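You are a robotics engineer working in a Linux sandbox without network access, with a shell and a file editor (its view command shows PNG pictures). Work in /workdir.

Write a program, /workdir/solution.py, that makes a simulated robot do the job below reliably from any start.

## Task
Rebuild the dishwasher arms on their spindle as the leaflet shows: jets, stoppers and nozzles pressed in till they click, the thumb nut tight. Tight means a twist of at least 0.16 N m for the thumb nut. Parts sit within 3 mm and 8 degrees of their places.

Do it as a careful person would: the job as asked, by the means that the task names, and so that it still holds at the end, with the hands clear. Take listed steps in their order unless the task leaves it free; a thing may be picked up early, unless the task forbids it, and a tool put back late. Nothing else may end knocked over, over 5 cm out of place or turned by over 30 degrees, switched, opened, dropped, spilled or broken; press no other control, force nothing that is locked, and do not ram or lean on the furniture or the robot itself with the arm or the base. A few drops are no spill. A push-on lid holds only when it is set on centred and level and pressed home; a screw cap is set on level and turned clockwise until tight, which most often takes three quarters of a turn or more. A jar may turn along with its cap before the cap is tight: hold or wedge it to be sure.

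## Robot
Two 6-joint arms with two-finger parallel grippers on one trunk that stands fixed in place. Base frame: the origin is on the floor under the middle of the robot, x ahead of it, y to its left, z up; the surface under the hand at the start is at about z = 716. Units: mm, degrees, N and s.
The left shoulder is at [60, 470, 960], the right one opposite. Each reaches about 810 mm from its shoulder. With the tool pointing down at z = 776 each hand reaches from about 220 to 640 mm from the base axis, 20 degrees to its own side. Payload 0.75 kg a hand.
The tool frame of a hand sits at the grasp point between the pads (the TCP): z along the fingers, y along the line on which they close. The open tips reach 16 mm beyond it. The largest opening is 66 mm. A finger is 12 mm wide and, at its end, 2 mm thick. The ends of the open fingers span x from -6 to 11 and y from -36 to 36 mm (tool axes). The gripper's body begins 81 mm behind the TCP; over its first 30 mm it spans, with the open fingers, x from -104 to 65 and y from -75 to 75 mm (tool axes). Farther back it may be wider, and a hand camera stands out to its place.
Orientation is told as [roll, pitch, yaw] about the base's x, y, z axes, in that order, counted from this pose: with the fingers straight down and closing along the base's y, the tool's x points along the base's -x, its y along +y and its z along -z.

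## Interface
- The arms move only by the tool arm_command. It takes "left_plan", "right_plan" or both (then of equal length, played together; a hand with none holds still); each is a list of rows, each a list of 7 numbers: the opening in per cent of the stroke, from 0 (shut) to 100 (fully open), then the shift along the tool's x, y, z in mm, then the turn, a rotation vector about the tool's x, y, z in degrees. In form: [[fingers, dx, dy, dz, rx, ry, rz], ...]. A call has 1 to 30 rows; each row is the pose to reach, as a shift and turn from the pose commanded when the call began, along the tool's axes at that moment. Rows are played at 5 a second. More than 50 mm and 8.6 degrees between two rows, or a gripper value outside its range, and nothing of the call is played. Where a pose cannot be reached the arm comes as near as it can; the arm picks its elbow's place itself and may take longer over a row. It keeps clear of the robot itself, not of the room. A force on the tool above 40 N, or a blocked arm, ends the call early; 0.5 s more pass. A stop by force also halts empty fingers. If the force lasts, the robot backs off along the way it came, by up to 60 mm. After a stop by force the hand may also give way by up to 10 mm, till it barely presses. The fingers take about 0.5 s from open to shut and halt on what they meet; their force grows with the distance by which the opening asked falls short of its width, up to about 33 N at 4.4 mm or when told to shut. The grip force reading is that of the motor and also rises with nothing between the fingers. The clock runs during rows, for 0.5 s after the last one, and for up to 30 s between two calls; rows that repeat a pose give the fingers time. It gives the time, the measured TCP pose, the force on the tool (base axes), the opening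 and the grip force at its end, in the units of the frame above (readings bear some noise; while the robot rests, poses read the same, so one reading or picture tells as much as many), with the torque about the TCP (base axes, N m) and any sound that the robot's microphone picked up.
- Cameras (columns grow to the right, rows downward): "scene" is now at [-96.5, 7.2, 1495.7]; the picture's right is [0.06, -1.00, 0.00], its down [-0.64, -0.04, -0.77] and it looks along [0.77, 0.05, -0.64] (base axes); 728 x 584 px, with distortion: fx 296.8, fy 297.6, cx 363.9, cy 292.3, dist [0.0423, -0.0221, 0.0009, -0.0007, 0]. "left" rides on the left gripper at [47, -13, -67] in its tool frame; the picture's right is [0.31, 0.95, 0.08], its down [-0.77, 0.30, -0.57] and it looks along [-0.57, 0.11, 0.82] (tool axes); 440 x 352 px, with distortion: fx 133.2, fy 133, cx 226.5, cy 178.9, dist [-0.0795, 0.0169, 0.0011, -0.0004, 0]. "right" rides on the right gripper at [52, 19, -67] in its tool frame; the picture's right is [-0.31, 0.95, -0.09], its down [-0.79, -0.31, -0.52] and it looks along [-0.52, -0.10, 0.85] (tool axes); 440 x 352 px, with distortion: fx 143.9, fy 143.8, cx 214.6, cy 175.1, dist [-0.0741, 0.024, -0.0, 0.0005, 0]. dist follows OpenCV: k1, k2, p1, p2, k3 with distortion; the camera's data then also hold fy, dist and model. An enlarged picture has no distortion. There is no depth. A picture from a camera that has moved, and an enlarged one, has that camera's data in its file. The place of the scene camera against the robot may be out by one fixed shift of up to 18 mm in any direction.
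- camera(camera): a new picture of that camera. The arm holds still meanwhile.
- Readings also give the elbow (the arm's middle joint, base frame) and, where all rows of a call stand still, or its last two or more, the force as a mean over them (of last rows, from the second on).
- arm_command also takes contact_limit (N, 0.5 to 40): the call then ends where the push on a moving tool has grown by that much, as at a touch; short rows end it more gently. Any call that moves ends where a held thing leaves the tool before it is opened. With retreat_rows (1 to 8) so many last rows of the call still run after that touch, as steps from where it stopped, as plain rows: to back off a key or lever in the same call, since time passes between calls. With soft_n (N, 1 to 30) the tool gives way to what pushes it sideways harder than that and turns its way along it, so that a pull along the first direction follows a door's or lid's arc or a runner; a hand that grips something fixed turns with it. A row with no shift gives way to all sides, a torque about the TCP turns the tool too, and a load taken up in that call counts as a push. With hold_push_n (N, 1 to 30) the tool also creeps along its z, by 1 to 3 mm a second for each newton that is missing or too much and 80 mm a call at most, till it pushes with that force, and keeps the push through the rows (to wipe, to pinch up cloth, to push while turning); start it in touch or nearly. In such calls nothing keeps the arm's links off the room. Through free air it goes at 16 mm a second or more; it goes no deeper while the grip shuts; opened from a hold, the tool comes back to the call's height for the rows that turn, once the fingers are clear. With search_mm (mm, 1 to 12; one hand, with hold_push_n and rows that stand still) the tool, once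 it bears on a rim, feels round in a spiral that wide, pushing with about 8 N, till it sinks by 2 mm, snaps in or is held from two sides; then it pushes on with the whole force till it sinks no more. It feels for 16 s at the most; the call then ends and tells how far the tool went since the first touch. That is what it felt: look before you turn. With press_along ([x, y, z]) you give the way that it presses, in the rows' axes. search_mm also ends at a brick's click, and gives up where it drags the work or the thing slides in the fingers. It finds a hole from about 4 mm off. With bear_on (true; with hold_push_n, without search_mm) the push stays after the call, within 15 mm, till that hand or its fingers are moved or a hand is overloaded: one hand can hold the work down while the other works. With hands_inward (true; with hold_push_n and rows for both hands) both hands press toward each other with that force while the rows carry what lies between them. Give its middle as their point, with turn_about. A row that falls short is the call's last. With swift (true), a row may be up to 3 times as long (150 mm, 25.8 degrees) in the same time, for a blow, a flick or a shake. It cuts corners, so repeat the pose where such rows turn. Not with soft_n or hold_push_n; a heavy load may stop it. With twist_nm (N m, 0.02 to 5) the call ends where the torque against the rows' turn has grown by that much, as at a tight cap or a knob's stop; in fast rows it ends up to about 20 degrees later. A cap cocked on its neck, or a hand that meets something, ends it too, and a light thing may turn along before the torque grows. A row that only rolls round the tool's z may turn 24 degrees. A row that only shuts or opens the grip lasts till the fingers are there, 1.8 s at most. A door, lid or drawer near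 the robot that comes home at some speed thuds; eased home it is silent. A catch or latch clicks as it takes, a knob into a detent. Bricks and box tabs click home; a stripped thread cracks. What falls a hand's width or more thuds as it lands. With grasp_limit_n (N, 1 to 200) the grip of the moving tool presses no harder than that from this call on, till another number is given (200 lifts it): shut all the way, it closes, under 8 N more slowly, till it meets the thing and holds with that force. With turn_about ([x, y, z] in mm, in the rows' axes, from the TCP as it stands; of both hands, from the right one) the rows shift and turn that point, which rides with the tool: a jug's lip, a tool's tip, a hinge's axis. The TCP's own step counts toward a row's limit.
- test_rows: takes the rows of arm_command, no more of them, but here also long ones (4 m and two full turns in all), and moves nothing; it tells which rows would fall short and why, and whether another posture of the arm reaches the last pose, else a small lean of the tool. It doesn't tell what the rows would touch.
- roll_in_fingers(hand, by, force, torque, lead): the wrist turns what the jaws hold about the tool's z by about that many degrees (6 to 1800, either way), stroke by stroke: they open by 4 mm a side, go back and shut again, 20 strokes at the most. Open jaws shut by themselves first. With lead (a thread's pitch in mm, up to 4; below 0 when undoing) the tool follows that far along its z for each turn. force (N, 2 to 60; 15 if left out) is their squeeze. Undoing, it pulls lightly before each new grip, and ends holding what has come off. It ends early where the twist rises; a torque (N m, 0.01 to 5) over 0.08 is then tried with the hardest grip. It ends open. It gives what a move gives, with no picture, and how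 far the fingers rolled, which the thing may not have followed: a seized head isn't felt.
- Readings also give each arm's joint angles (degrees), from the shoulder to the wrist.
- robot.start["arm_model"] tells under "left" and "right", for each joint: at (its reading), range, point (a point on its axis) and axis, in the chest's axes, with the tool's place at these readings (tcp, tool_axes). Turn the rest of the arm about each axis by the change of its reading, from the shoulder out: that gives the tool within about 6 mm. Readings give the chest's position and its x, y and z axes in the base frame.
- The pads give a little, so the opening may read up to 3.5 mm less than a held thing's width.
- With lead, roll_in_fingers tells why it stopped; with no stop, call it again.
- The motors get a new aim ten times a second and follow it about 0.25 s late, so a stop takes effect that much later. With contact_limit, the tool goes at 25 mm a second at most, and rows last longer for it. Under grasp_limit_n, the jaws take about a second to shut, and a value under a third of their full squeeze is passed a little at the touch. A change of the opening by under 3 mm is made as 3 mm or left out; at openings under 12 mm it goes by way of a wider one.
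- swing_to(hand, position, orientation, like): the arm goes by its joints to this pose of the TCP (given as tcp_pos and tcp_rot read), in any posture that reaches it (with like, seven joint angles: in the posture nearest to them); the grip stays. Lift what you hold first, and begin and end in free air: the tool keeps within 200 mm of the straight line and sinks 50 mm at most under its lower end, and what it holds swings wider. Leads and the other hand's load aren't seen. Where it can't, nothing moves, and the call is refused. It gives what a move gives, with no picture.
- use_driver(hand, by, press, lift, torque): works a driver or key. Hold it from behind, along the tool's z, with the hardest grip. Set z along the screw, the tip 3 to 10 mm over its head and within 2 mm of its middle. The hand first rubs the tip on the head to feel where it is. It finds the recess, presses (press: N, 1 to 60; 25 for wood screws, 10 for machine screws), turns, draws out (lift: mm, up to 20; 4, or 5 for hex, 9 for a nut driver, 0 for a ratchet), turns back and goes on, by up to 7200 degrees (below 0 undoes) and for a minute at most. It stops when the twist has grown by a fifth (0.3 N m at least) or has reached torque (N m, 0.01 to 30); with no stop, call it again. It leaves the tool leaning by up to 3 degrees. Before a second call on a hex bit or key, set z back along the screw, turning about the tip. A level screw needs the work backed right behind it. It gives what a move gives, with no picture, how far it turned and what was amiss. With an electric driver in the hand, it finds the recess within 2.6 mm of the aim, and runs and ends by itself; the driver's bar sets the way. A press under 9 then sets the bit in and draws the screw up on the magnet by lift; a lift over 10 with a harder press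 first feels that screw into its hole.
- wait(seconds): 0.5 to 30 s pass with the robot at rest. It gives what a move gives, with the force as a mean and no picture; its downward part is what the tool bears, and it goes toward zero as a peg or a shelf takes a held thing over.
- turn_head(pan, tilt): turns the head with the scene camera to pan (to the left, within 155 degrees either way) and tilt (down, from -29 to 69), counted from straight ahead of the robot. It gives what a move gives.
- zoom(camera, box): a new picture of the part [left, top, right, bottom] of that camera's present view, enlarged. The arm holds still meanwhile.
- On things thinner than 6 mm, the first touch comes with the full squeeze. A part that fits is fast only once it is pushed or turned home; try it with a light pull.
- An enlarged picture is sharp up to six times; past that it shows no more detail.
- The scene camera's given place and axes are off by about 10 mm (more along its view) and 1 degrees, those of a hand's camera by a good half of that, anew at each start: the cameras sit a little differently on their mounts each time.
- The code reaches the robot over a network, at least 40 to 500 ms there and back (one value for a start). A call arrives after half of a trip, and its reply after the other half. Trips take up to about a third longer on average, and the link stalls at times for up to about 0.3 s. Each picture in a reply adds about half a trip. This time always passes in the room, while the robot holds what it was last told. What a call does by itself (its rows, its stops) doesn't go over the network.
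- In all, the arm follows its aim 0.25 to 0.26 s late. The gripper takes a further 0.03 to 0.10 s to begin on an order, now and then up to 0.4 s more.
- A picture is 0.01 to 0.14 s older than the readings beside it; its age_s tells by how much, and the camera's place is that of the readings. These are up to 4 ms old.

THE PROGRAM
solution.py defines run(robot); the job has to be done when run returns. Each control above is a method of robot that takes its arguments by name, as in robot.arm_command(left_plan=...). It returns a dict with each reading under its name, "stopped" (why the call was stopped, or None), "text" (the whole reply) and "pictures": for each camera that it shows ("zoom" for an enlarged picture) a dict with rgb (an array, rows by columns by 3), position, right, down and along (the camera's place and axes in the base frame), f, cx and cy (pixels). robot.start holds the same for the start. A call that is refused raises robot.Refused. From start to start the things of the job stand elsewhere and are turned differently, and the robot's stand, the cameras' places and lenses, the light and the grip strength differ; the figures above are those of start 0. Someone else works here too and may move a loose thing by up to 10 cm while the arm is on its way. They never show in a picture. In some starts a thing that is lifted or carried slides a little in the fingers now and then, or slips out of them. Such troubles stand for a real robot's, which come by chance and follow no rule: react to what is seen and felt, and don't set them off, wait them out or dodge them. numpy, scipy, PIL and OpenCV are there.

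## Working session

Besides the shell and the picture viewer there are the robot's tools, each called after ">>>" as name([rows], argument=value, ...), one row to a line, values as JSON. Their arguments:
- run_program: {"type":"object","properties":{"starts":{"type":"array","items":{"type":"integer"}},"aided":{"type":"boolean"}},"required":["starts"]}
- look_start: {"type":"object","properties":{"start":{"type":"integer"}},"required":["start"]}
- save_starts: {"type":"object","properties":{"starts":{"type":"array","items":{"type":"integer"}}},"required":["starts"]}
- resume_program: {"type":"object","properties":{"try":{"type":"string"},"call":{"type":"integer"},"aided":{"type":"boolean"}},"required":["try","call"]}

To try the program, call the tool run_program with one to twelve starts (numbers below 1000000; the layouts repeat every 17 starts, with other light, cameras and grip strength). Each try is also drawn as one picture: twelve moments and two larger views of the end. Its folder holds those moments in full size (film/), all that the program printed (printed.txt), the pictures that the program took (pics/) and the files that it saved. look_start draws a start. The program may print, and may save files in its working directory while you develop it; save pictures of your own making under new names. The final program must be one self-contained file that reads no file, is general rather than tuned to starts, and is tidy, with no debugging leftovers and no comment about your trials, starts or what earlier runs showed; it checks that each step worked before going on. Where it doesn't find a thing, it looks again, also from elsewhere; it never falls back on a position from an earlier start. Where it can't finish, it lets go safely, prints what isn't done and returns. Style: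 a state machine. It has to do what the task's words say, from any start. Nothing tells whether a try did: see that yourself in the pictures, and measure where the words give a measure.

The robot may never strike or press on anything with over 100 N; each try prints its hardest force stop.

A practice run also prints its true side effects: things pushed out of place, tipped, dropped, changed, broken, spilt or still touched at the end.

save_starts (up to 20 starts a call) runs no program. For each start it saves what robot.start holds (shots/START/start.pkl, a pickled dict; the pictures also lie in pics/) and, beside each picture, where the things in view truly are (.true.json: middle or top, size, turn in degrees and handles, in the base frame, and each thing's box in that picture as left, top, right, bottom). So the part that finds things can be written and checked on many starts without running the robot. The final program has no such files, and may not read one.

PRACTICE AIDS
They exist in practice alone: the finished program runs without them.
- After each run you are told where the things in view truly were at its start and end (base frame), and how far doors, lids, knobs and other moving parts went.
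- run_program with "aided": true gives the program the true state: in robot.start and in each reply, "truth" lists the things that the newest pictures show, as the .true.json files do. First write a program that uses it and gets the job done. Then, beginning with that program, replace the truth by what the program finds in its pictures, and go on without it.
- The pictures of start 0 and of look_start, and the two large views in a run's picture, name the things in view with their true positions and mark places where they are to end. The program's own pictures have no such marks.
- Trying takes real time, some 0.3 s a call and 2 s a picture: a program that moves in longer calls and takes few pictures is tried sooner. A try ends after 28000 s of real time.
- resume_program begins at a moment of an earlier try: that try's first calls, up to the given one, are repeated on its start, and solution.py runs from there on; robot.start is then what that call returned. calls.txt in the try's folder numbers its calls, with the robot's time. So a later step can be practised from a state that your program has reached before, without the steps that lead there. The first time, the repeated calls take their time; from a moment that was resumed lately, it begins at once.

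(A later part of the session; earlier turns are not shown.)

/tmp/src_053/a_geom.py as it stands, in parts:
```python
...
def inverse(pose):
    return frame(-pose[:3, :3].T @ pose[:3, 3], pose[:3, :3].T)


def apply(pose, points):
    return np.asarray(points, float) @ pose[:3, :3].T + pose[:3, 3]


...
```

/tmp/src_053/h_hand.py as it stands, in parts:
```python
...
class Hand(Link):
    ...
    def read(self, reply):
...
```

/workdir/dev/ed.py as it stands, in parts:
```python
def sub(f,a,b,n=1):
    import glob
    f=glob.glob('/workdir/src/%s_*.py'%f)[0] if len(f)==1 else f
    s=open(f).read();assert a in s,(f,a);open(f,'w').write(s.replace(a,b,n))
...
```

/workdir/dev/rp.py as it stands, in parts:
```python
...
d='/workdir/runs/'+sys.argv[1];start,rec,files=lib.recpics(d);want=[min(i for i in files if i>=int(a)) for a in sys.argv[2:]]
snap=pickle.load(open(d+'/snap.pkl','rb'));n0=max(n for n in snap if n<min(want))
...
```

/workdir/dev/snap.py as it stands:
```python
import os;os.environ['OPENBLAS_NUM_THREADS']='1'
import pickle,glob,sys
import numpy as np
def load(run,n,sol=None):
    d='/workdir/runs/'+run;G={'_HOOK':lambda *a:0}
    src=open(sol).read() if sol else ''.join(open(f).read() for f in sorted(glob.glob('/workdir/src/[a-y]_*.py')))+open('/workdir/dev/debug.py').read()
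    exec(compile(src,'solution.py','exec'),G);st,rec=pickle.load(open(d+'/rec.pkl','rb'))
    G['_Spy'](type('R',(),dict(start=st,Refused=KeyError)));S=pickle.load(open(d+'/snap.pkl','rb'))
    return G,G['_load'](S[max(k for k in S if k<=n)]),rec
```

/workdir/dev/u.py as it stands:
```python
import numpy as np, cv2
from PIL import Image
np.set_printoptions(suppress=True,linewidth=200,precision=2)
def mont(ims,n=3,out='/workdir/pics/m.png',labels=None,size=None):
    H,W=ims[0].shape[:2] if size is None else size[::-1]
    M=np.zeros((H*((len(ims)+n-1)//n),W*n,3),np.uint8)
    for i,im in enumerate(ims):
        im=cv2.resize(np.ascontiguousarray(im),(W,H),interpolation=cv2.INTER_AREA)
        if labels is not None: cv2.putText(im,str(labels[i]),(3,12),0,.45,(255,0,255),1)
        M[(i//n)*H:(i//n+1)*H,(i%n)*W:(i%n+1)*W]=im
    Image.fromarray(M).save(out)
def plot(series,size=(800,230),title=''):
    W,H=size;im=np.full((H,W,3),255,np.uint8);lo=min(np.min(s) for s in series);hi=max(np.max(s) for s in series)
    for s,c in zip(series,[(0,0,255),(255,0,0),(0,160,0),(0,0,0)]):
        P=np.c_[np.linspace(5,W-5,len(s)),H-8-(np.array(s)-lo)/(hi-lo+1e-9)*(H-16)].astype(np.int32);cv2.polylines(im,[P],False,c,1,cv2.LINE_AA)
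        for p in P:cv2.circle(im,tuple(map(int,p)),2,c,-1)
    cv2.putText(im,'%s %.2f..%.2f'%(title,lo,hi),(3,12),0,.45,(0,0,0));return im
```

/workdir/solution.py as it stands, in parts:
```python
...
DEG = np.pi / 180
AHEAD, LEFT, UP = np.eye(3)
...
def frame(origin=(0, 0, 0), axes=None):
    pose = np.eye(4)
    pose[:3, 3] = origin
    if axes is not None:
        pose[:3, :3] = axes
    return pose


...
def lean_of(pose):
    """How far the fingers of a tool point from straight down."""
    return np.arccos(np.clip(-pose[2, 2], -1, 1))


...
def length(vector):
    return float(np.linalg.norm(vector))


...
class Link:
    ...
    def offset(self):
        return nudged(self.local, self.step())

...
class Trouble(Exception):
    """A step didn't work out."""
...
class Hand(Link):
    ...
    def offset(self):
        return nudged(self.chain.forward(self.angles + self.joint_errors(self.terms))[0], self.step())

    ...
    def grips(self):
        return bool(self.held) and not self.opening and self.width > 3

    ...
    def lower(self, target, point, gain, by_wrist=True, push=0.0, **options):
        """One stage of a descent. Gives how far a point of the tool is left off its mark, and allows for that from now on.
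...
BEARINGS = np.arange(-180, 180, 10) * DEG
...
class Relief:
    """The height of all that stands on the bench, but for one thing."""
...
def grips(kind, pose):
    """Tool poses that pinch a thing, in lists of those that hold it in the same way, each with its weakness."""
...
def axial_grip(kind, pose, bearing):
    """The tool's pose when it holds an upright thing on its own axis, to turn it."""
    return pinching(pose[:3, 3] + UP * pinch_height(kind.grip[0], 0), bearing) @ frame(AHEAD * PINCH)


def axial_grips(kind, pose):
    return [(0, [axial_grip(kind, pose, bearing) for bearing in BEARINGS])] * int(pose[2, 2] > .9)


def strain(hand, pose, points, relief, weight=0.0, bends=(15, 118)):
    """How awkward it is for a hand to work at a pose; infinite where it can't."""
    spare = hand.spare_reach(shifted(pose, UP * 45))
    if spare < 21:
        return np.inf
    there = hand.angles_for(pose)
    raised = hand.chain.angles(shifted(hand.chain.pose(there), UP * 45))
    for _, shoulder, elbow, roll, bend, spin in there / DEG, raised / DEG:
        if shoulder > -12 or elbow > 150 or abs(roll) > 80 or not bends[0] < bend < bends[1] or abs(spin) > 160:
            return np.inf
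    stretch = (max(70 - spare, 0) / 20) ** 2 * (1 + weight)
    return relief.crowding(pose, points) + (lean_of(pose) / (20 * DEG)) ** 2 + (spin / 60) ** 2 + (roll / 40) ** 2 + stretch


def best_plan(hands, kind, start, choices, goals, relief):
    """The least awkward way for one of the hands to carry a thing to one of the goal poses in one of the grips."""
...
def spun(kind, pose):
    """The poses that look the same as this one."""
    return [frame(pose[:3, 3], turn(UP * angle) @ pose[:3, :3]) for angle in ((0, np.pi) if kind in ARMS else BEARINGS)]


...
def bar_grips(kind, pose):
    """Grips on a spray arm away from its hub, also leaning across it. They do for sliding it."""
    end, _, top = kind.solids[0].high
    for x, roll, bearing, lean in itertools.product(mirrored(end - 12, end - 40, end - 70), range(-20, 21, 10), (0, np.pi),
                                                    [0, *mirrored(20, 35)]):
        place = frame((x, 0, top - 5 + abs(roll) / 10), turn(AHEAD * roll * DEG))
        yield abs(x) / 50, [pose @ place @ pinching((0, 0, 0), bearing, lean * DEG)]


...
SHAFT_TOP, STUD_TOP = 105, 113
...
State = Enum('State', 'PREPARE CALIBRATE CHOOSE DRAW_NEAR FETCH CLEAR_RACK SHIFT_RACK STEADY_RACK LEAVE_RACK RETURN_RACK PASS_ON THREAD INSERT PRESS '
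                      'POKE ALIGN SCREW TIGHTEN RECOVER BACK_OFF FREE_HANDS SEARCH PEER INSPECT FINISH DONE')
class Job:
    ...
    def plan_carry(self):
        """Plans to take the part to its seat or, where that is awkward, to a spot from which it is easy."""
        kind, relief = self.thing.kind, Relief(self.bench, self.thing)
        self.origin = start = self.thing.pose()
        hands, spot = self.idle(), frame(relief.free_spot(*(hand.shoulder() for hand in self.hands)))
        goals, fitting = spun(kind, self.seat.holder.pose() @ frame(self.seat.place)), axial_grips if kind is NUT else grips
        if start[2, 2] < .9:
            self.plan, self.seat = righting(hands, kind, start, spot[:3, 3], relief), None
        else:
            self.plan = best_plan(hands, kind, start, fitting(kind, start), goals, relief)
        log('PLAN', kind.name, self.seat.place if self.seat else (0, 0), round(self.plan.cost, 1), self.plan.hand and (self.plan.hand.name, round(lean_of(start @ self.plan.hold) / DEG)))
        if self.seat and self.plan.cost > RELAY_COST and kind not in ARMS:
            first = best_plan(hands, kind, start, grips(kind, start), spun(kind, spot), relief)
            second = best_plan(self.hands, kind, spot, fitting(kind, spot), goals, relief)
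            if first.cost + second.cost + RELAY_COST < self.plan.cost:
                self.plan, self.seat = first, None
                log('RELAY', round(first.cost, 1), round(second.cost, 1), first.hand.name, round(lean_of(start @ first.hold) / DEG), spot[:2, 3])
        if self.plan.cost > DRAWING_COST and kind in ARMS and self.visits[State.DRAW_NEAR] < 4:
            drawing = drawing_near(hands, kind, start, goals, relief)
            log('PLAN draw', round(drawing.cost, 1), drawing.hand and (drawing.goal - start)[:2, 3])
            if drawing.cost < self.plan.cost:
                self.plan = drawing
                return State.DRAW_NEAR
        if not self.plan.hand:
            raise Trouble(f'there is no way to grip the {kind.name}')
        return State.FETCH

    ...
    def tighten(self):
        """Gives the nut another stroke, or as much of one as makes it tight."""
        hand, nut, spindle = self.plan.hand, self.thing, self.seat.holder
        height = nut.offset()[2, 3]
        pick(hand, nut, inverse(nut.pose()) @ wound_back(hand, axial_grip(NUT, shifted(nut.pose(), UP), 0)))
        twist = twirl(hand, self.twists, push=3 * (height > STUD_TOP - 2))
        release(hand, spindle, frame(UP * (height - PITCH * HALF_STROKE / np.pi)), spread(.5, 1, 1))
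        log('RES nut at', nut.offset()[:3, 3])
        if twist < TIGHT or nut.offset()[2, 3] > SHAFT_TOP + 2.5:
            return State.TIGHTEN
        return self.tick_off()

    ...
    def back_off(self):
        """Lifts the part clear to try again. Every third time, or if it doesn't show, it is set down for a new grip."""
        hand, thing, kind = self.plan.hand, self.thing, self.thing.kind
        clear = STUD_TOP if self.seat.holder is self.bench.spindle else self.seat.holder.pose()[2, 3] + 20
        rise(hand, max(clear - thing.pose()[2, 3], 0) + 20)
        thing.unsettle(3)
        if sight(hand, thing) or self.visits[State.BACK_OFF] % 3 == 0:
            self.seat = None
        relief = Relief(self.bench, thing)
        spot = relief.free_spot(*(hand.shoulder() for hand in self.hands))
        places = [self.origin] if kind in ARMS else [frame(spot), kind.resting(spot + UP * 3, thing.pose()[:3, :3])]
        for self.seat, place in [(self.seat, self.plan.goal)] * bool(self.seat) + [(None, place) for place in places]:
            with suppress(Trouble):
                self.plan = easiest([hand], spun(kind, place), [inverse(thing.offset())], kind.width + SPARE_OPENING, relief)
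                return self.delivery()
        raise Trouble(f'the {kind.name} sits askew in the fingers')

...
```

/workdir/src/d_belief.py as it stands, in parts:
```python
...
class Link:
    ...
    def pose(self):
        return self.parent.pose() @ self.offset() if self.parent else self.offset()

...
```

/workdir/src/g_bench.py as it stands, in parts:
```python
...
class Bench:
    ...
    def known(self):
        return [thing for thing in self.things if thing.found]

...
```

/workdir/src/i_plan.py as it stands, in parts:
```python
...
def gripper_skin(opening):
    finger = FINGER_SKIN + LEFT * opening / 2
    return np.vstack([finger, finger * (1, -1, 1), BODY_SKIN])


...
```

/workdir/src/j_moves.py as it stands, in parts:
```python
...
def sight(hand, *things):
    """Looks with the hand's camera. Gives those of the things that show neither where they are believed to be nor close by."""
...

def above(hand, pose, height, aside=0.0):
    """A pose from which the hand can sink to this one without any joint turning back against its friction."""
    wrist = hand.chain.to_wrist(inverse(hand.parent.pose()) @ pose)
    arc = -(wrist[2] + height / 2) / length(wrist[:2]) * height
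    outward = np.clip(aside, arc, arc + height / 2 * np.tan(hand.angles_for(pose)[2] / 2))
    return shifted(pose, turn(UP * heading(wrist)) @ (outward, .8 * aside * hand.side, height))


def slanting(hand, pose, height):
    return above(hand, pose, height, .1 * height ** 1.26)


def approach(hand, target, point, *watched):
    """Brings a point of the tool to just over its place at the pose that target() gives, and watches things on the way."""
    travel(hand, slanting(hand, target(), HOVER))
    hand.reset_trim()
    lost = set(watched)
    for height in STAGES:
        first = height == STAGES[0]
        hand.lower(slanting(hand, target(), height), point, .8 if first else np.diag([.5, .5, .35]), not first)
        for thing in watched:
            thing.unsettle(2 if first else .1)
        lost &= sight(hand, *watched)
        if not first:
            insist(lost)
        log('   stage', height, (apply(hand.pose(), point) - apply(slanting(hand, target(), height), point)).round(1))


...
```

```bash
cd /workdir/dev && cat > clr.py <<'E'
# clr.py RUN N: nearest gripper points to things, with the reading of call N and the belief of the next snapshot
import sys,pickle
from snap import *
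run,n=sys.argv[1],int(sys.argv[2])
S=pickle.load(open('/workdir/runs/%s/snap.pkl'%run,'rb'))
G,job,rec=load(run,min(k for k in S if k>=n));globals().update({k:v for k,v in G.items() if not k.startswith('_') and k not in('run','load','rec')})
h=job.hands['left_plan' in rec[n-1][1]];h.read(rec[n-1][2]);b=job.bench
loc=gripper_skin(h.width);P=apply(h.pose(),loc);out=[]
for t in b.known():
    q=apply(inverse(t.pose()),P)
    for s in t.kind.bodies:
        lo,hi=s.corners.min(0),s.corners.max(0);d=np.linalg.norm(q-np.clip(q,lo,hi),axis=1);i=d.argmin()
        out.append((d[i].round(1),t.kind.name,'tool pt',loc[i].round(),'thing pt in tool',apply(inverse(h.pose())@t.pose(),np.clip(q[i],lo,hi)).round()))
print('tool',h.pose()[:3,3].round(1),'w',h.width)
for o in sorted(out,key=lambda o:o[0])[:4]:print(*o)
r=rec[n-1][2];R=h.reading[:3,:3];print('F tool',(R.T@r[h.name+'_wrist_force']).round(1),'M tool',(R.T@r[h.name+'_ft_torque']).round(2))
E
python3 clr.py 054_start24 1274; python3 clr.py 054_start24 1276;python3 clr.py 054_start24 1297; python3 clr.py 054_start17 1089;python3 clr.py 054_start17 1092; python3 rp.py 054_start24 1273 1275 1277; cd ..; dev/lg 054_start24 1302 1330 'see\|] *arm_ [rl] [0-9]' | cut -c1-150
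```

```text
tool [ 439.4 -392.2   66.3] w 24.8
0.0 wash arm tool pt [-3. 15. 16.] thing pt in tool [-3. 15. 17.]
6.6 stopper tool pt [-10.  14.  -4.] thing pt in tool [-16.  11.  -2.]
10.6 stopper tool pt [-6. 13.  8.] thing pt in tool [-15.   8.  10.]
20.2 nozzle tool pt [ 8. 15. 16.] thing pt in tool [13. 15. 36.]
F tool [ -2.3  -8.4 -21.7] M tool [-0.58  0.34 -0.22]
tool [ 440.2 -392.6   65.4] w 24.5
0.0 wash arm tool pt [-3. 15. 16.] thing pt in tool [-3. 15. 17.]
6.1 stopper tool pt [-10.  14.  -4.] thing pt in tool [-15.  11.  -2.]
10.0 stopper tool pt [-6. 13.  8.] thing pt in tool [-15.   9.  10.]
19.2 nozzle tool pt [ 8. 15. 16.] thing pt in tool [13. 15. 35.]
F tool [  3.3  -4.  -37.8] M tool [-0.6   0.27 -0.27]
tool [ 440.  -389.8   66.2] w 24.5
0.0 wash arm tool pt [-3. 12. 16.] thing pt in tool [-3. 12. 16.]
5.0 stopper tool pt [-10.  14.  -4.] thing pt in tool [-14.  12.  -3.]
8.9 stopper tool pt [-6. 13.  8.] thing pt in tool [-14.   9.  10.]
19.9 nozzle tool pt [ 8. 15. 16.] thing pt in tool [14. 15. 36.]
F tool [ -2.   -6.7 -36.6] M tool [-0.71  0.34 -0.25]
tool [ 633.8 -249.7   36.5] w 30.6
0.0 rinse arm tool pt [ -3. -15.  16.] thing pt in tool [ -3. -15.  16.]
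29.8 stopper tool pt [-38. -77. -98.] thing pt in tool [ -38. -107.  -97.]
34.2 wash arm tool pt [-30. -77. -87.] thing pt in tool [ -34. -111.  -83.]
38.9 jet tool pt [  8. -77. -87.] thing pt in tool [   6. -116.  -85.]
F tool [ 3.1  7.3 -4.3] M tool [ 0.41 -0.13 -0.05]
tool [ 636.9 -248.2   36. ] w 30.6
0.0 rinse arm tool pt [ -3. -15.  16.] thing pt in tool [ -3. -15.  17.]
31.3 stopper tool pt [-38. -77. -98.] thing pt in tool [ -39. -108. -100.]
35.7 wash arm tool pt [-30. -77. -87.] thing pt in tool [ -33. -113.  -86.]
40.4 jet tool pt [  8. -77. -87.] thing pt in tool [   5. -117.  -88.]
F tool [  4.2   8.9 -15. ] M tool [ 0.64 -0.06  0.04]
[1302] swin r {'position': [320.52 -464.93 1029.99] 'orientation': [2.11 -0.43 0.6]} -> [320.2 -464.1 1029.4] F [-1 1 3] w 25.6 
[1302] STATE search 1687.3 real 1805
[1309] STATE choose 1687.3 real 1814
[1309] PLAN nozzle (75 0 6) 2.0 ('right' 10)
[1309] STATE fetch 1687.3 real 1815
[1311] swin r {'position': [451.1 -374.73 817.44] 'orientation': [0.58 -11.26 50.07]} -> [450.9 -375.8 816.9] F [2 0 6] w 25.6 
[1313] stage 42 [0.9 -1.4 2.4]
[1315] stage 28 [-0.1 -0.6 1.2]
[1317] stage 17 [-0. 0.9 1.2]
[1319] stage 9 [-0.7 1. -0.3]
[1321] stage 3 [-0.3 0.2 -0.4]
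[1322] final [-0.5 0.3 0.3]
[1325] held [6.04 0.23 30.] [-0.17 -0.01 -0.98]
[1327] clearance [0.31 1.36 15.28] [0. -0. 1. -0.]
[1328] STATE insert 1718.0 real 1836
[1330] swin r {'position': [478.7 -249.97 908.02] 'orientation': [4.01 -14.06 30.56]} -> [474.4 -252.4 902.1] F [-14 -8 0] w 13.3 
```

View /workdir/pics/m.png

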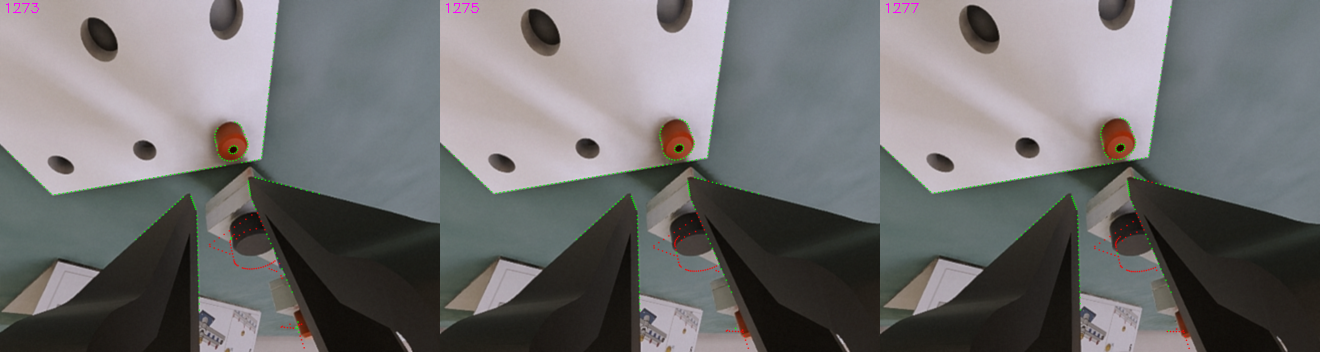

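```bash
cd /workdir && dev/lg 054_start35 1530 1621 'see\|stage\|swin' | grep -v '\] r [0-9]* .*w 4[0-9]' | cut -c1-150 | head -70; grep -h ' stage ' runs/05[34]_*/log.txt | tr -d '[]' | awk '{if($6>5||$6<-5)c[$3" "int($6/3)*3]++;n++} END{for(k in c)print k,c[k];print n}' | sort -n | tr '\n' ';'
```

```text
[1543] final [-0.9 -0.4 -0.4]
[1544] r 2 [0 0 0 0] {'grasp_limit_n': 6.0} -> [611.2 -316.9 738.4] F [-12 -4 3] w 31.2 
[1545] r 2 [0 0 0 0] {'grasp_limit_n': 200.0} -> [611.3 -316.9 738.3] F [-5 -2 4] w 30.6 
[1546] held [-3.14 -0.18 15.6] [0.02 0. -1.]
[1547] r 5 [0 -7 -3 -52] -> [613.0 -316.5 766.6] F [12 3 -8] w 30.6 
[1547] STATE screw 1567.3 real 1786
[1548] r 17 [0 32 -7 -190] -> [585.0 -324.8 955.2] F [-1 0 -10] w 30.6 
[1549] r 20 [0 35 129 59] -> [517.5 -216.1 895.2] F [22 13 -2] w 30.6 
[1550] r 14 [0 -103 20 -93] -> [463.7 -119.6 992.0] F [-10 -9 -8] w 30.6 
[1551] r 5 [0 8 -13 100] -> [478.8 -104.9 907.3] F [4 3 5] w 30.6 
[1553] r 2 [0 -1 -6 15] -> [478.0 -100.8 891.4] F [4 2 5] w 30.6 
[1555] r 2 [0 -2 -1 12] -> [473.3 -100.6 876.5] F [-22 -20 -3] w 30.6 
[1557] r 1 [0 1 -3 9] -> [475.5 -97.0 869.7] F [5 5 4] w 30.6 
[1559] r 1 [0 -1 -1 8] -> [475.2 -97.1 861.7] F [5 4 4] w 30.6 
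[1561] r 1 [0 -1 -1 6] -> [473.2 -95.7 856.7] F [4 2 4] w 30.6 
[1562] held [-4.76 -0.89 17.56] [-0.01 0.03 -1.]
[1563] r 1 [0 0 0 -1] -> [473.2 -95.7 856.5] F [-1 -2 3] w 30.6 
[1564] centre 3.1 [0.3 -0.8 3.]
[1565] r 1 [0 0 0 1] -> [472.9 -95.0 855.1] F [6 5 5] w 30.6 
[1566] centre 1.8 [0. -0.3 1.1]
[1567] r 1 [0 0 0 1] -> [472.7 -95.4 852.7] F [-5 -7 3] w 30.6 
[1568] centre 0.5 [-0.4 -0.7 -0.9]
[1569] r 1 [0 0 0 0] -> [472.3 -93.8 851.9] F [6 6 3] w 30.6 
[1570] centre 0.5 [-0.3 0.6 -1.8]
[1571] r 1 [0 0 0 5] -> [474.1 -93.8 849.3] F [18 17 10] w 27.6 
[1571] sink -1 [1.2 1.1 -0.6] 6.5 [-0.2 0. 0.1]
[1572] r 1 [0 0 0 3] -> [474.5 -93.8 849.1] F [14 14 10] w 27.3 
[1572] sink -4 [1.6 1.1 -0.8] 0.8 [-0.2 -0.1 0.1]
[1573] r 1 [0 -1 0 3] -> [474.7 -94.2 848.8] F [18 16 13] w 27.0 
[1573] sink -7 [1.9 0.7 -1.1] 3.6 [0. -0.3 0.1]
[1574] r 3 [0 0 2 0] -> [473.0 -95.6 848.6] F [-18 -16 4] w 26.4 
[1575] r 3 [0 0 1 0] -> [472.6 -95.9 848.5] F [1 2 10] w 26.4 
[1576] r 3 [0 0 1 0] -> [471.7 -96.6 848.6] F [6 6 10] w 26.4 
[1577] r 3 [0 0 2 0] -> [470.3 -97.2 848.5] F [18 18 12] w 26.4 
[1578] r 3 [0 0 2 0] -> [469.4 -96.7 848.2] F [5 5 10] w 26.4 
[1579] r 4 [0 0 2 0] -> [468.4 -96.4 848.2] F [18 17 11] w 26.4 
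[1580] r 4 [0 0 2 0] -> [468.0 -96.2 848.1] F [15 13 13] w 26.4 
[1581] r 4 [0 0 2 0] -> [467.3 -95.9 848.1] F [18 16 12] w 26.4 
[1582] r 4 [0 0 2 0] -> [467.1 -95.5 848.4] F [14 11 11] w 26.4 
[1583] r 4 [0 0 2 0] -> [467.3 -94.8 848.4] F [13 12 14] w 26.4 
[1584] r 4 [0 0 2 0] -> [467.9 -94.1 848.6] F [-14 -16 4] w 26.4 
[1585] r 4 [0 0 2 0] -> [469.2 -92.9 848.2] F [-16 -17 6] w 26.4 
[1586] r 4 [0 0 2 0] -> [470.4 -92.7 848.5] F [-16 -18 5] w 26.4 
[1587] r 4 [0 0 2 0] -> [471.4 -92.2 848.8] F [-16 -17 7] w 26.4 
[1587] RES twirl 0.02 0.07 [0.08 0.05 0.03 0.05 0.] 141 snap
[1588] r 10 [0 1 8 -45] -> [472.0 -91.3 861.6] F [19 19 -3] w 26.4 
[1589] RES nut pulled 126.7 [18.9 19.2 -2.6]
[1589] TROUBLE the thumb nut does not take the thread
[1589] STATE recover 1616.1 real 1835
[1590] wait r {'seconds': 1.0} -> [472.1 -91.3 861.7] F [14 14 -4] w 26.4 
[1590] STATE back_off 1618.1 real 1837
[1591] r 3 [0 0 2 -23] -> [471.7 -91.8 881.5] F [-1 -1 -10] w 26.4 
[1592] STATE screw 1619.3 real 1839
[1593] r 6 [0 -13 -5 -57] -> [462.5 -101.1 938.2] F [-1 0 -9] w 26.4 
[1594] r 20 [0 -7 -1 50] -> [462.2 -108.3 891.8] F [2 3 -8] w 26.4 
[1595] r 20 [0 -9 -5 -11] -> [470.1 -114.7 903.2] F [12 11 -4] w 26.4 
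[1596] r 13 [0 4 -9 -62] -> [476.9 -115.9 963.6] F [0 0 -9] w 26.4 
[1597] r 5 [0 4 -2 89] -> [488.4 -106.1 904.4] F [4 3 5] w 26.4 
[1599] r 2 [0 -1 -6 13] -> [488.5 -102.0 891.2] F [-1 -1 4] w 26.4 
[1601] r 2 [0 -3 -3 12] -> [484.6 -100.0 874.5] F [-20 -19 -3] w 26.4 
[1603] r 1 [0 -1 -3 9] -> [482.6 -98.0 866.1] F [-20 -18 -1] w 26.4 
[1605] r 1 [0 0 -2 7] -> [484.4 -93.7 862.0] F [4 3 4] w 26.4 
[1607] r 1 [0 -1 0 6] -> [482.8 -94.3 854.9] F [-5 -5 2] w 26.4 
[1608] held [-14.51 -0.83 16.35] [0. -0. -1.]
[1609] r 1 [0 0 0 -1] -> [481.0 -95.8 852.8] F [-22 -20 -3] w 26.4 
[1610] centre 2.6 [-1. -1.7 0.5]
[1611] r 1 [0 1 -1 0] -> [481.5 -94.8 852.8] F [-20 -20 -1] w 26.4 
[1612] centre 2.6 [-0.7 -0.7 0.5]
[1613] r 1 [0 1 0 0] -> [482.9 -93.8 852.9] F [-22 -20 -3] w 26.4 
[1614] centre 2.6 [0.7 0.2 0.3]
3 -3 1;3 -6 7;3 6 1;9 -3 2;9 -6 2;9 -9 1;9 15 1;9 18 1;17 -12 1;17 -3 2;17 -6 2;17 -9 3;17 9 2;28 -12 2;28 -15 2;28 -3 19;28 -6 12;28 -9 7;28 9 1;42 -12 1;42 -3 9;42 -6 8;42 -9 1;42 3 3;42 6 9;6220;
```

```bash
cd /workdir && for r in runs/05[34]_*; do awk -v r=${r#runs/} '/PLAN thumb/{on=1} /STATE screw/&&on{printf "S "} /STATE pass_on/&&on{printf "P "} on&&/ held \[/{s=$0;sub(/.*held \[ */,"",s);split(s,a,/[] ]+/);printf "%.0f/%.0f ",a[1],a[3]} END{print r}' $r/log.txt; done | cut -c1-150; cd dev; python3 rp.py 054_start35 1538 1542 1546 1562 1589 1608
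```

```text
053_start17
-1/20 S -3/23 0/22 -0/20 2/19 1/20 1/20 0/22 1/20 1/20 053_start20
0/18 P 0/19 -0/21 S -1/22 0/21 0/21 -0/20 -1/20 1/20 2/19 2/18 053_start22
-2/19 S -4/22 1/22 0/20 0/20 3/21 1/21 -0/19 1/20 053_start23
6/22 P 5/22 5/21 P 4/21 -1/20 S -3/22 0/22 0/21 2/20 -0/20 1/18 0/21 0/19 053_start24
3/20 P 4/20 -0/21 S -1/22 2/21 1/22 1/21 2/20 2/21 2/20 1/19 053_start26
6/22 P 5/23 0/20 S -1/22 0/21 -0/22 2/21 1/19 2/21 1/21 1/21 053_start30
-3/17 S -5/19 2/19 1/19 1/20 1/19 0/21 1/20 0/19 053_start31
-3/18 S -4/19 1/20 1/20 2/19 1/21 2/20 1/21 1/17 053_start33
-1/20 S -3/22 1/20 0/21 1/19 2/19 1/20 1/18 1/20 053_start35
-1/20 S -2/21 -0/21 0/19 0/22 1/20 -0/20 2/20 2/19 054_start17
1/20 P 1/20 0/21 S -0/22 1/20 1/20 1/20 2/20 1/20 1/20 1/20 054_start22
6/21 P 5/22 -2/19 S -4/21 1/22 1/19 -0/21 3/18 1/21 2/19 1/21 054_start24
-2/20 S -3/22 2/20 1/20 1/21 1/19 1/20 2/19 2/20 054_start33
-1/20 S -2/21 1/20 1/21 1/21 1/20 1/20 1/19 1/17 054_start34
-3/16 S -5/18 S -15/16 1/22 0/22 1/22 1/21 1/16 1/20 1/19 054_start35
-1/19 S -3/21 1/21 1/19 2/18 1/20 1/19 -0/20 2/21 054_start36
6/22 P 6/21 -2/19 S -3/20 1/20 1/19 1/21 0/20 1/19 1/17 1/19 054_start38
3/22 P 3/23 -0/19 S -2/21 1/20 1/20 1/20 1/19 0/20 1/22 -0/20 1/20 054_start42
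-2/19 S -3/21 2/18 0/21 2/20 0/20 2/20 1/20 0/21 054_start50
```

View /workdir/pics/m.png

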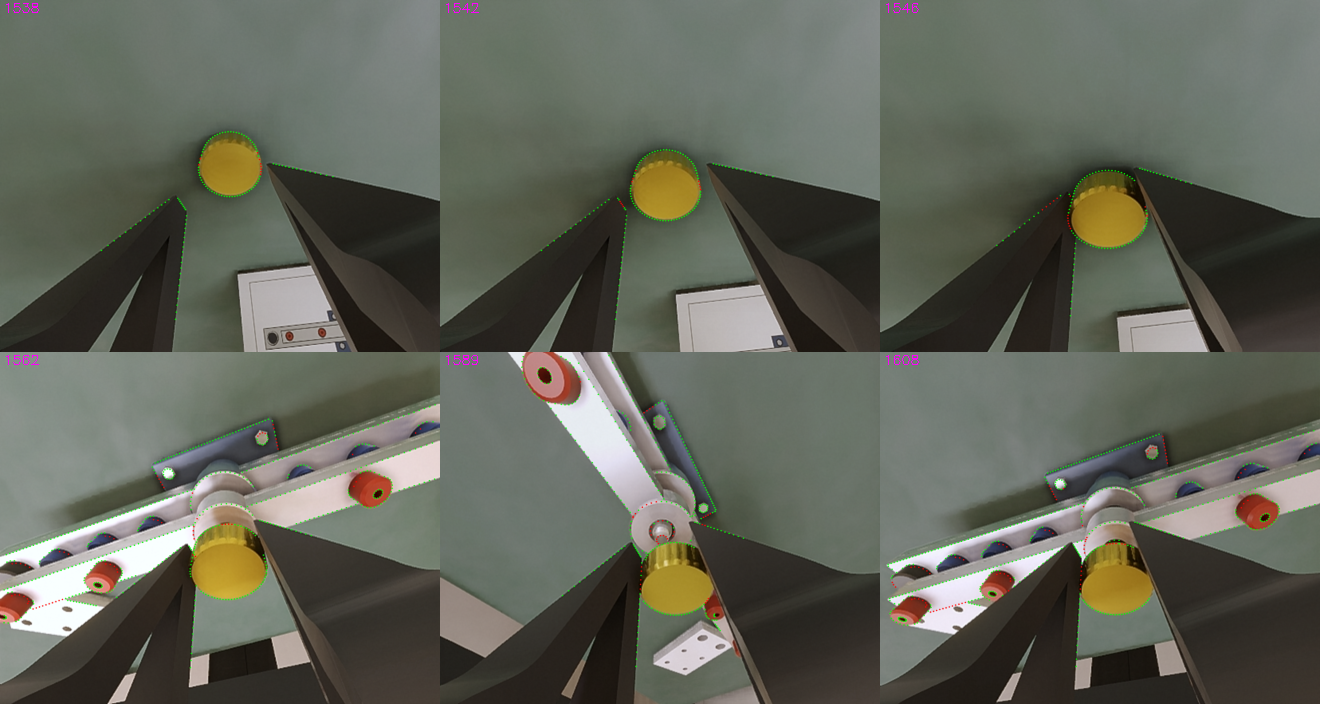

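```bash
cd /workdir/dev && python3 - <<'E'
from ed import *
import re
# move above/slanting into the planning section
j=open('/workdir/src/j_moves.py').read()
a=j.index('def above(');b=j.index('def approach(');block=j[a:b]
open('/workdir/src/j_moves.py','w').write(j[:a]+j[b:])
sub('i','def strain(hand,',block+'def strain(hand,')
sub('i',"""    return relief.crowding(pose, points) + (lean_of(pose) / (20 * DEG)) ** 2 + (spin / 60) ** 2 + (roll / 40) ** 2 + stretch
""","""    crowding = relief.crowding(pose, points)
    for height in (25, 45) * (crowding < np.inf):
        crowding = max(crowding, min(relief.crowding(slanting(hand, pose, height), points), 7))
    return crowding + (lean_of(pose) / (20 * DEG)) ** 2 + (spin / 60) ** 2 + (roll / 40) ** 2 + stretch
""")
sub('i',"place = frame((x, 0, top - 5 + abs(roll) / 10)","place = frame((x, -roll / 6, top - 5 + abs(roll) / 10)")
sub('i',"""    return [(0, [axial_grip(kind, pose, bearing) for bearing in BEARINGS])] * int(pose[2, 2] > .9)
""","""    \"\"\"Grips along a thing's axis, with the thing nearer to the middle of the pads, lest it be pushed out of them.\"\"\"
    return [(0, [axial_grip(kind, pose, bearing) @ frame(-2 * AHEAD) for bearing in BEARINGS])]


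def varied(choices, failures):
    \"\"\"Another pick of the grips after each failure, so that it isn't repeated.\"\"\"
    dice = np.random.default_rng(failures)
    return [(weakness + dice.uniform(0, min(failures, 3)), failures and alike[failures % 3::3] or alike)
            for weakness, alike in choices]
""")
sub('k',"self.plan = best_plan(hands, kind, start, fitting(kind, start), goals, relief)","self.plan = best_plan(hands, kind, start, varied(fitting(kind, start), failures), goals, relief)")
sub('k',"first = best_plan(hands, kind, start, grips(kind, start), spun(kind, spot), relief)","first = best_plan(hands, kind, start, varied(grips(kind, start), failures), spun(kind, spot), relief)")
sub('k',"""        kind, relief = self.thing.kind, Relief(self.bench, self.thing)
        self.origin""","""        kind, relief, failures = self.thing.kind, Relief(self.bench, self.thing), self.visits[State.RECOVER]
        self.origin""")
sub('k','''Every third time, or if it doesn't show, it is set down for a new grip."""''','''Every third time, or if it has slid, it is set down for a new grip."""''')
sub('k',"""        if sight(hand, thing) or self.visits[State.BACK_OFF] % 3 == 0:
""","""        slid = sight(hand, thing) or length((self.plan.hold @ thing.offset())[:3, 3]) > 8
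        if slid or self.visits[State.BACK_OFF] % 3 == 0:
""")
sub('k',"nut.offset()[2, 3] > SHAFT_TOP + 2.5","nut.offset()[2, 3] > SHAFT_TOP + 3.5")
sub('j',"""        hand.lower(slanting(hand, target(), height), point, .8 if first else np.diag([.5, .5, .35]), not first)
""","""        miss = hand.lower(slanting(hand, target(), height), point, .8 if first else np.diag([.5, .5, .35]), not first)
        if miss[2] > 9 and hand.force[2] > 15 and not first:
            raise Trouble(f'something is in the way of the {hand.name} hand')
""")
E
cd ..; dev/build.sh dev; python3 -m pyflakes solution.py 2>&1 | head; python3 -m pycodestyle --version; awk 'length>125' src/*.py | wc -l; awk 'length>120' src/*.py | grep -v 'log(' | wc -l
```

```text
2321 solution.py
python3.13: No module named pyflakes
26
55
python3.13: No module named pycodestyle
```

```bash
cd /workdir && grep -c "def varied" src/i_plan.py && sed -i "s#if \[ \"\$1\" = final \]; then cat src/\[a-y\]_\*.py > solution.py#if [ \"\$1\" = final ]; then cat src/[a-y]_*.py | grep -v '^ *log(' > solution.py#" dev/build.sh && dev/build.sh final && cat > dev/lint.py <<'E'
import ast,re,collections,builtins
src=open('/workdir/solution.py').read();t=ast.parse(src)
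words=collections.Counter(re.findall(r'[A-Za-z_]\w*',re.sub(r'""".*?"""|#[^\n]*','',src,flags=re.S)))
for n in ast.walk(t):
    if isinstance(n,(ast.FunctionDef,ast.ClassDef)) and words[n.name]<2 and not n.name.startswith('__') and n.name.upper() not in words:print('unused def',n.name)
    if isinstance(n,ast.FunctionDef):
        st={x.id for x in ast.walk(n) if isinstance(x,ast.Name) and isinstance(x.ctx,ast.Store)}|{a.arg for a in n.args.args}
        ld={x.id for x in ast.walk(n) if isinstance(x,ast.Name) and isinstance(x.ctx,ast.Load)}
        u=st-ld-{'_','self'}
        if u:print('unused in',n.name,u)
for n in t.body:
    if isinstance(n,(ast.Assign,ast.Import,ast.ImportFrom)):
        for x in ast.walk(n):
            k=x.id if isinstance(x,ast.Name) and isinstance(x.ctx,ast.Store) else (x.asname or x.name) if isinstance(x,ast.alias) else None
            if k and words[k]<2:print('unused global',k)
sa={x.attr for x in ast.walk(t) if isinstance(x,ast.Attribute) and isinstance(x.ctx,ast.Store)}-{x.attr for x in ast.walk(t) if isinstance(x,ast.Attribute) and isinstance(x.ctx,ast.Load)}
print('unread attrs',sa)
alls={x.id for x in ast.walk(t) if isinstance(x,ast.Name) and isinstance(x.ctx,ast.Store)}|{x.name for x in ast.walk(t) if isinstance(x,(ast.FunctionDef,ast.ClassDef,ast.ExceptHandler))}|{x.arg for x in ast.walk(t) if isinstance(x,ast.arg)}|{(x.asname or x.name) for x in ast.walk(t) if isinstance(x,ast.alias)}|set(dir(builtins))
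print('undefined',{x.id for x in ast.walk(t) if isinstance(x,ast.Name)}-alls)
for i,l in enumerate(src.split('\n'),1):
    if len(l)>120:print(i,len(l),l.strip())
E
python3 dev/lint.py
```

```text
1
2221 solution.py
unused in outline {'spacing', 'eye'}
unused in hides {'eye', 'grow'}
unused in outline {'eye'}
unused in outline {'eye'}
unused in outline {'spacing'}
unread attrs set()
undefined set()
272 121 self.name, self.solids, self.width, self.grip, self.tilts, self.weight = name, solids, width, grip, tilts, weight
340 126 DECK = np.array([(x, y, 845) for x in (0, 185) for y in mirrored(700)])    # the top that the arms stand on, in the base frame
347 121 ARM_PLAY = np.array([.3, .3, .3, .1, .8, .3])   # a held spray arm turns mostly about the line on which the fingers close
539 147 for points, tangents, outward in solid.outline(eye, min(length(eye) / self.focal * (4 if thing.kind.paint == BRIGHT else 2.5), 3)):
543 124 rows = rows[(self.project(rows[:, :3])[1] > 3) & ((rows[:, :3] - camera[:3, 3]) @ camera[:3, 2] < 1.3 * self.focal)]
547 123 gain = (camera[:3, :2].T - (seen[:, :2] / seen[:, 2:])[..., None] * camera[:3, 2]) * self.focal / seen[:, 2:, None]
621 122 """Updates a belief that may be far out from the best of many fits, if the things match in that one as a whole."""
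707 124 """The heights of all else on the bench: small things are taken to be low, large ones to slope up like a leaflet."""
737 127 score = sum(cv2.filter2D(edge, -1, kernel, borderType=cv2.BORDER_CONSTANT) for edge, kernel in zip(edges, kernels))
863 125 best_views = {view.camera: view for view in sorted(views, key=lambda view: view.project(thing.pose()[:3, 3])[1])}
879 127 """Tells the thumb nut from a cap like it: the nut stands on a narrower foot, and so casts a dark seam on the bench."""
901 121 self.choose([(thing, None, pose, spread(15, 8, 4, 3)) for pose in poses if thing.kind in ARMS], views, MATCH)
918 127 self.choose([(thing, holder, frame(place), spread(.7, .2 if holder.kind is RACK else 4, 1))], views, MATCH)
924 123 """Where a part may rest that shows as this blob and has its middle so high: on the bench, or on something flat."""
941 131 spots = [spot for blob in self.blobs(chart, kind, .45 * kind.width ** 2) for spot in self.spots_under(chart, blob, 10)]
963 123 FOLDING = np.array([[0, -.5, -.05, 0, .55, 0],                  # the turns that bend the elbow: the shoulder's part first,
972 122 """An ideal arm. Its angles are waist, shoulder, elbow, forearm roll, wrist bend and spin; at zero it points ahead."""
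998 125 shoulder = -np.arcsin(unit(wrist)[2]) - np.arctan2(self.fore * np.sin(elbow), self.upper + self.fore * np.cos(elbow))
1002 121 down * np.arccos(np.clip(rest[0, 0], -1, 1)), np.arctan2(down * rest[0, 1], down * rest[0, 2])])
1020 132 self.side, self.home = np.sign(self.chain.shoulder[1]), self.chain.angles(frame(self.chain.shoulder + PARKED, FINGERS_DOWN))
1091 128 return [self.chain.angles(frame(start + share * (end - start), self.chain.pose(first + share * (last - first))[:3, :3]))
1120 123 """Goes straight to a pose, allowing for this share of a rising arm's drag and for a downward push of so many N."""
1131 123 """Goes up, across and down. Near full reach, shoulder and elbow move in turn, lest their friction stop the arm."""
1164 123 """One stage of a descent. Gives how far a point of the tool is left off its mark, and allows for that from now on.
1190 123 reply = self.read(self.robot.swing_to(hand=self.name, position=pose[:3, 3].tolist(), orientation=rotation.tolist(),
1200 125 middle = np.clip(seen[:2] / seen[2] * self.lens['f'] + (self.lens['cx'], self.lens['cy']), half + 1, size - half - 1)
1201 121 picture = self.robot.zoom(camera=self.name, box=np.r_[middle - half, middle + half].tolist())['pictures']['zoom']
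1281 132 return next((cost for margin, cost in self.MARGINS.items() if (self.sunk(placed, margin) + margin * headroom > 0).any()), 0)
1305 134 if depth > 1.5 and overview > 28 and not (np.abs(apply(inverse(pose) @ grip, fingers)) < bar.high + 1.5).all(1).any():
1392 123 """A plan that turns a fallen part a quarter toward upright or, failing that, takes it to a spot with room for that."""
1396 130 quarters = [turn(grip[:3, 1] * side * 90 * DEG) @ start[:3, :3] for side in (-1, 1)] if start[2, 2] < -.7 else [np.eye(3)]
1397 122 for axes, lift, fault in [*((axes, lift, lift) for axes in quarters for lift in (0, 6)), (start[:3, :3], 0, 100)]:
1408 145 poses += [nudged(first, step * share) for share in np.linspace(0, 1, int(length(step[:3]) / 35 + length(step[3:]) / (25 * DEG)) + 2)[1:]]
1413 123 """A rack's ways from one pose to another, straight or by the near edge of the bench: the shortest and widest first."""
1438 123 for x, roll, bearing, lean in itertools.product(mirrored(end - 12, end - 40, end - 70), range(-20, 21, 10), (0, np.pi),
1536 134 holds = [pinching((0, 0, 0), bearing, lean * DEG) @ frame(unit(EYE - PINCH) * distance) for bearing in BEARINGS for lean in leans]
1547 127 """Looks with the hand's camera. Gives those of the things that show neither where they are believed to be nor close by."""
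1567 123 """Brings a point of the tool to just over its place at the pose that target() gives, and watches things on the way."""
1584 123 """Sinks the held thing past a rim, so high over its goal, in small steps: each only when it is well over its place."""
1603 133 hand.lower(nudged(target, np.r_[aside, np.cross(target[:3, 2], aside) / hand.chain.hand]), thing.offset()[:3, 3], .2 * LEVEL)
1609 121 """Lowers the held thing toward a pose till it comes to rest and is pushed so hard. Gives the height that is left."""
1625 124 """Goes down with open fingers till the tool has the pose hold on a thing; top is the height at which they get to it."""
1636 125 surround(hand, thing, hold, thing.kind.across(hold) + SPARE_OPENING, apply(thing.pose(), thing.kind.corners)[:, 2].max())
1685 121 approach(hand, lambda: shifted(goal(), UP * entry) @ inverse(thing.offset()), thing.offset()[:3, 3], thing, *watched)
1708 131 """Turns the held nut for a stroke, or till it is firm. Gives the twist beyond the usual one, which is the wrist's friction."""
1747 150 State = Enum('State', 'PREPARE CALIBRATE CHOOSE DRAW_NEAR FETCH CLEAR_RACK SHIFT_RACK STEADY_RACK LEAVE_RACK RETURN_RACK PASS_ON THREAD INSERT PRESS '
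1808 123 for height, lean, swing, hand.opening in (130, 10, 0, 60), (100, 0, 0, 50), (70, 20, 35, 35), (60, 0, -35, 45):
1845 121 return State.POKE if self.seat.holder.kind in ARMS else State.TIGHTEN if kind is NUT else self.tick_off()
1857 124 goals, fitting = spun(kind, self.seat.holder.pose() @ frame(self.seat.place)), axial_grips if kind is NUT else grips
1884 129 return State.SCREW if self.seat.kind is NUT else State.THREAD if self.seat.holder is self.bench.spindle else State.INSERT
1925 126 """Gets a rack ready to be steadied by one stopper. The other loose plugs are stood aside, lest they be shaken out."""
1930 125 if station_cost(self.puller, self.helper, rack, rack.pose(), self.plugs_in(rack, self.thing.kind), relief) == np.inf:
2122 121 _, hand, hold, _ = best_plan(self.hands, arm.kind, start, choices, [start @ flat(0, 0, 0, play - sweep)], relief)
2165 125 self.plan = easiest([hand], spun(kind, place), [inverse(thing.offset())], kind.width + SPARE_OPENING, relief)
2216 123 print(f'Not done: {", ".join(undone)}. Last trouble: {self.trouble}.' if undone else 'The spray arms are rebuilt.')
```

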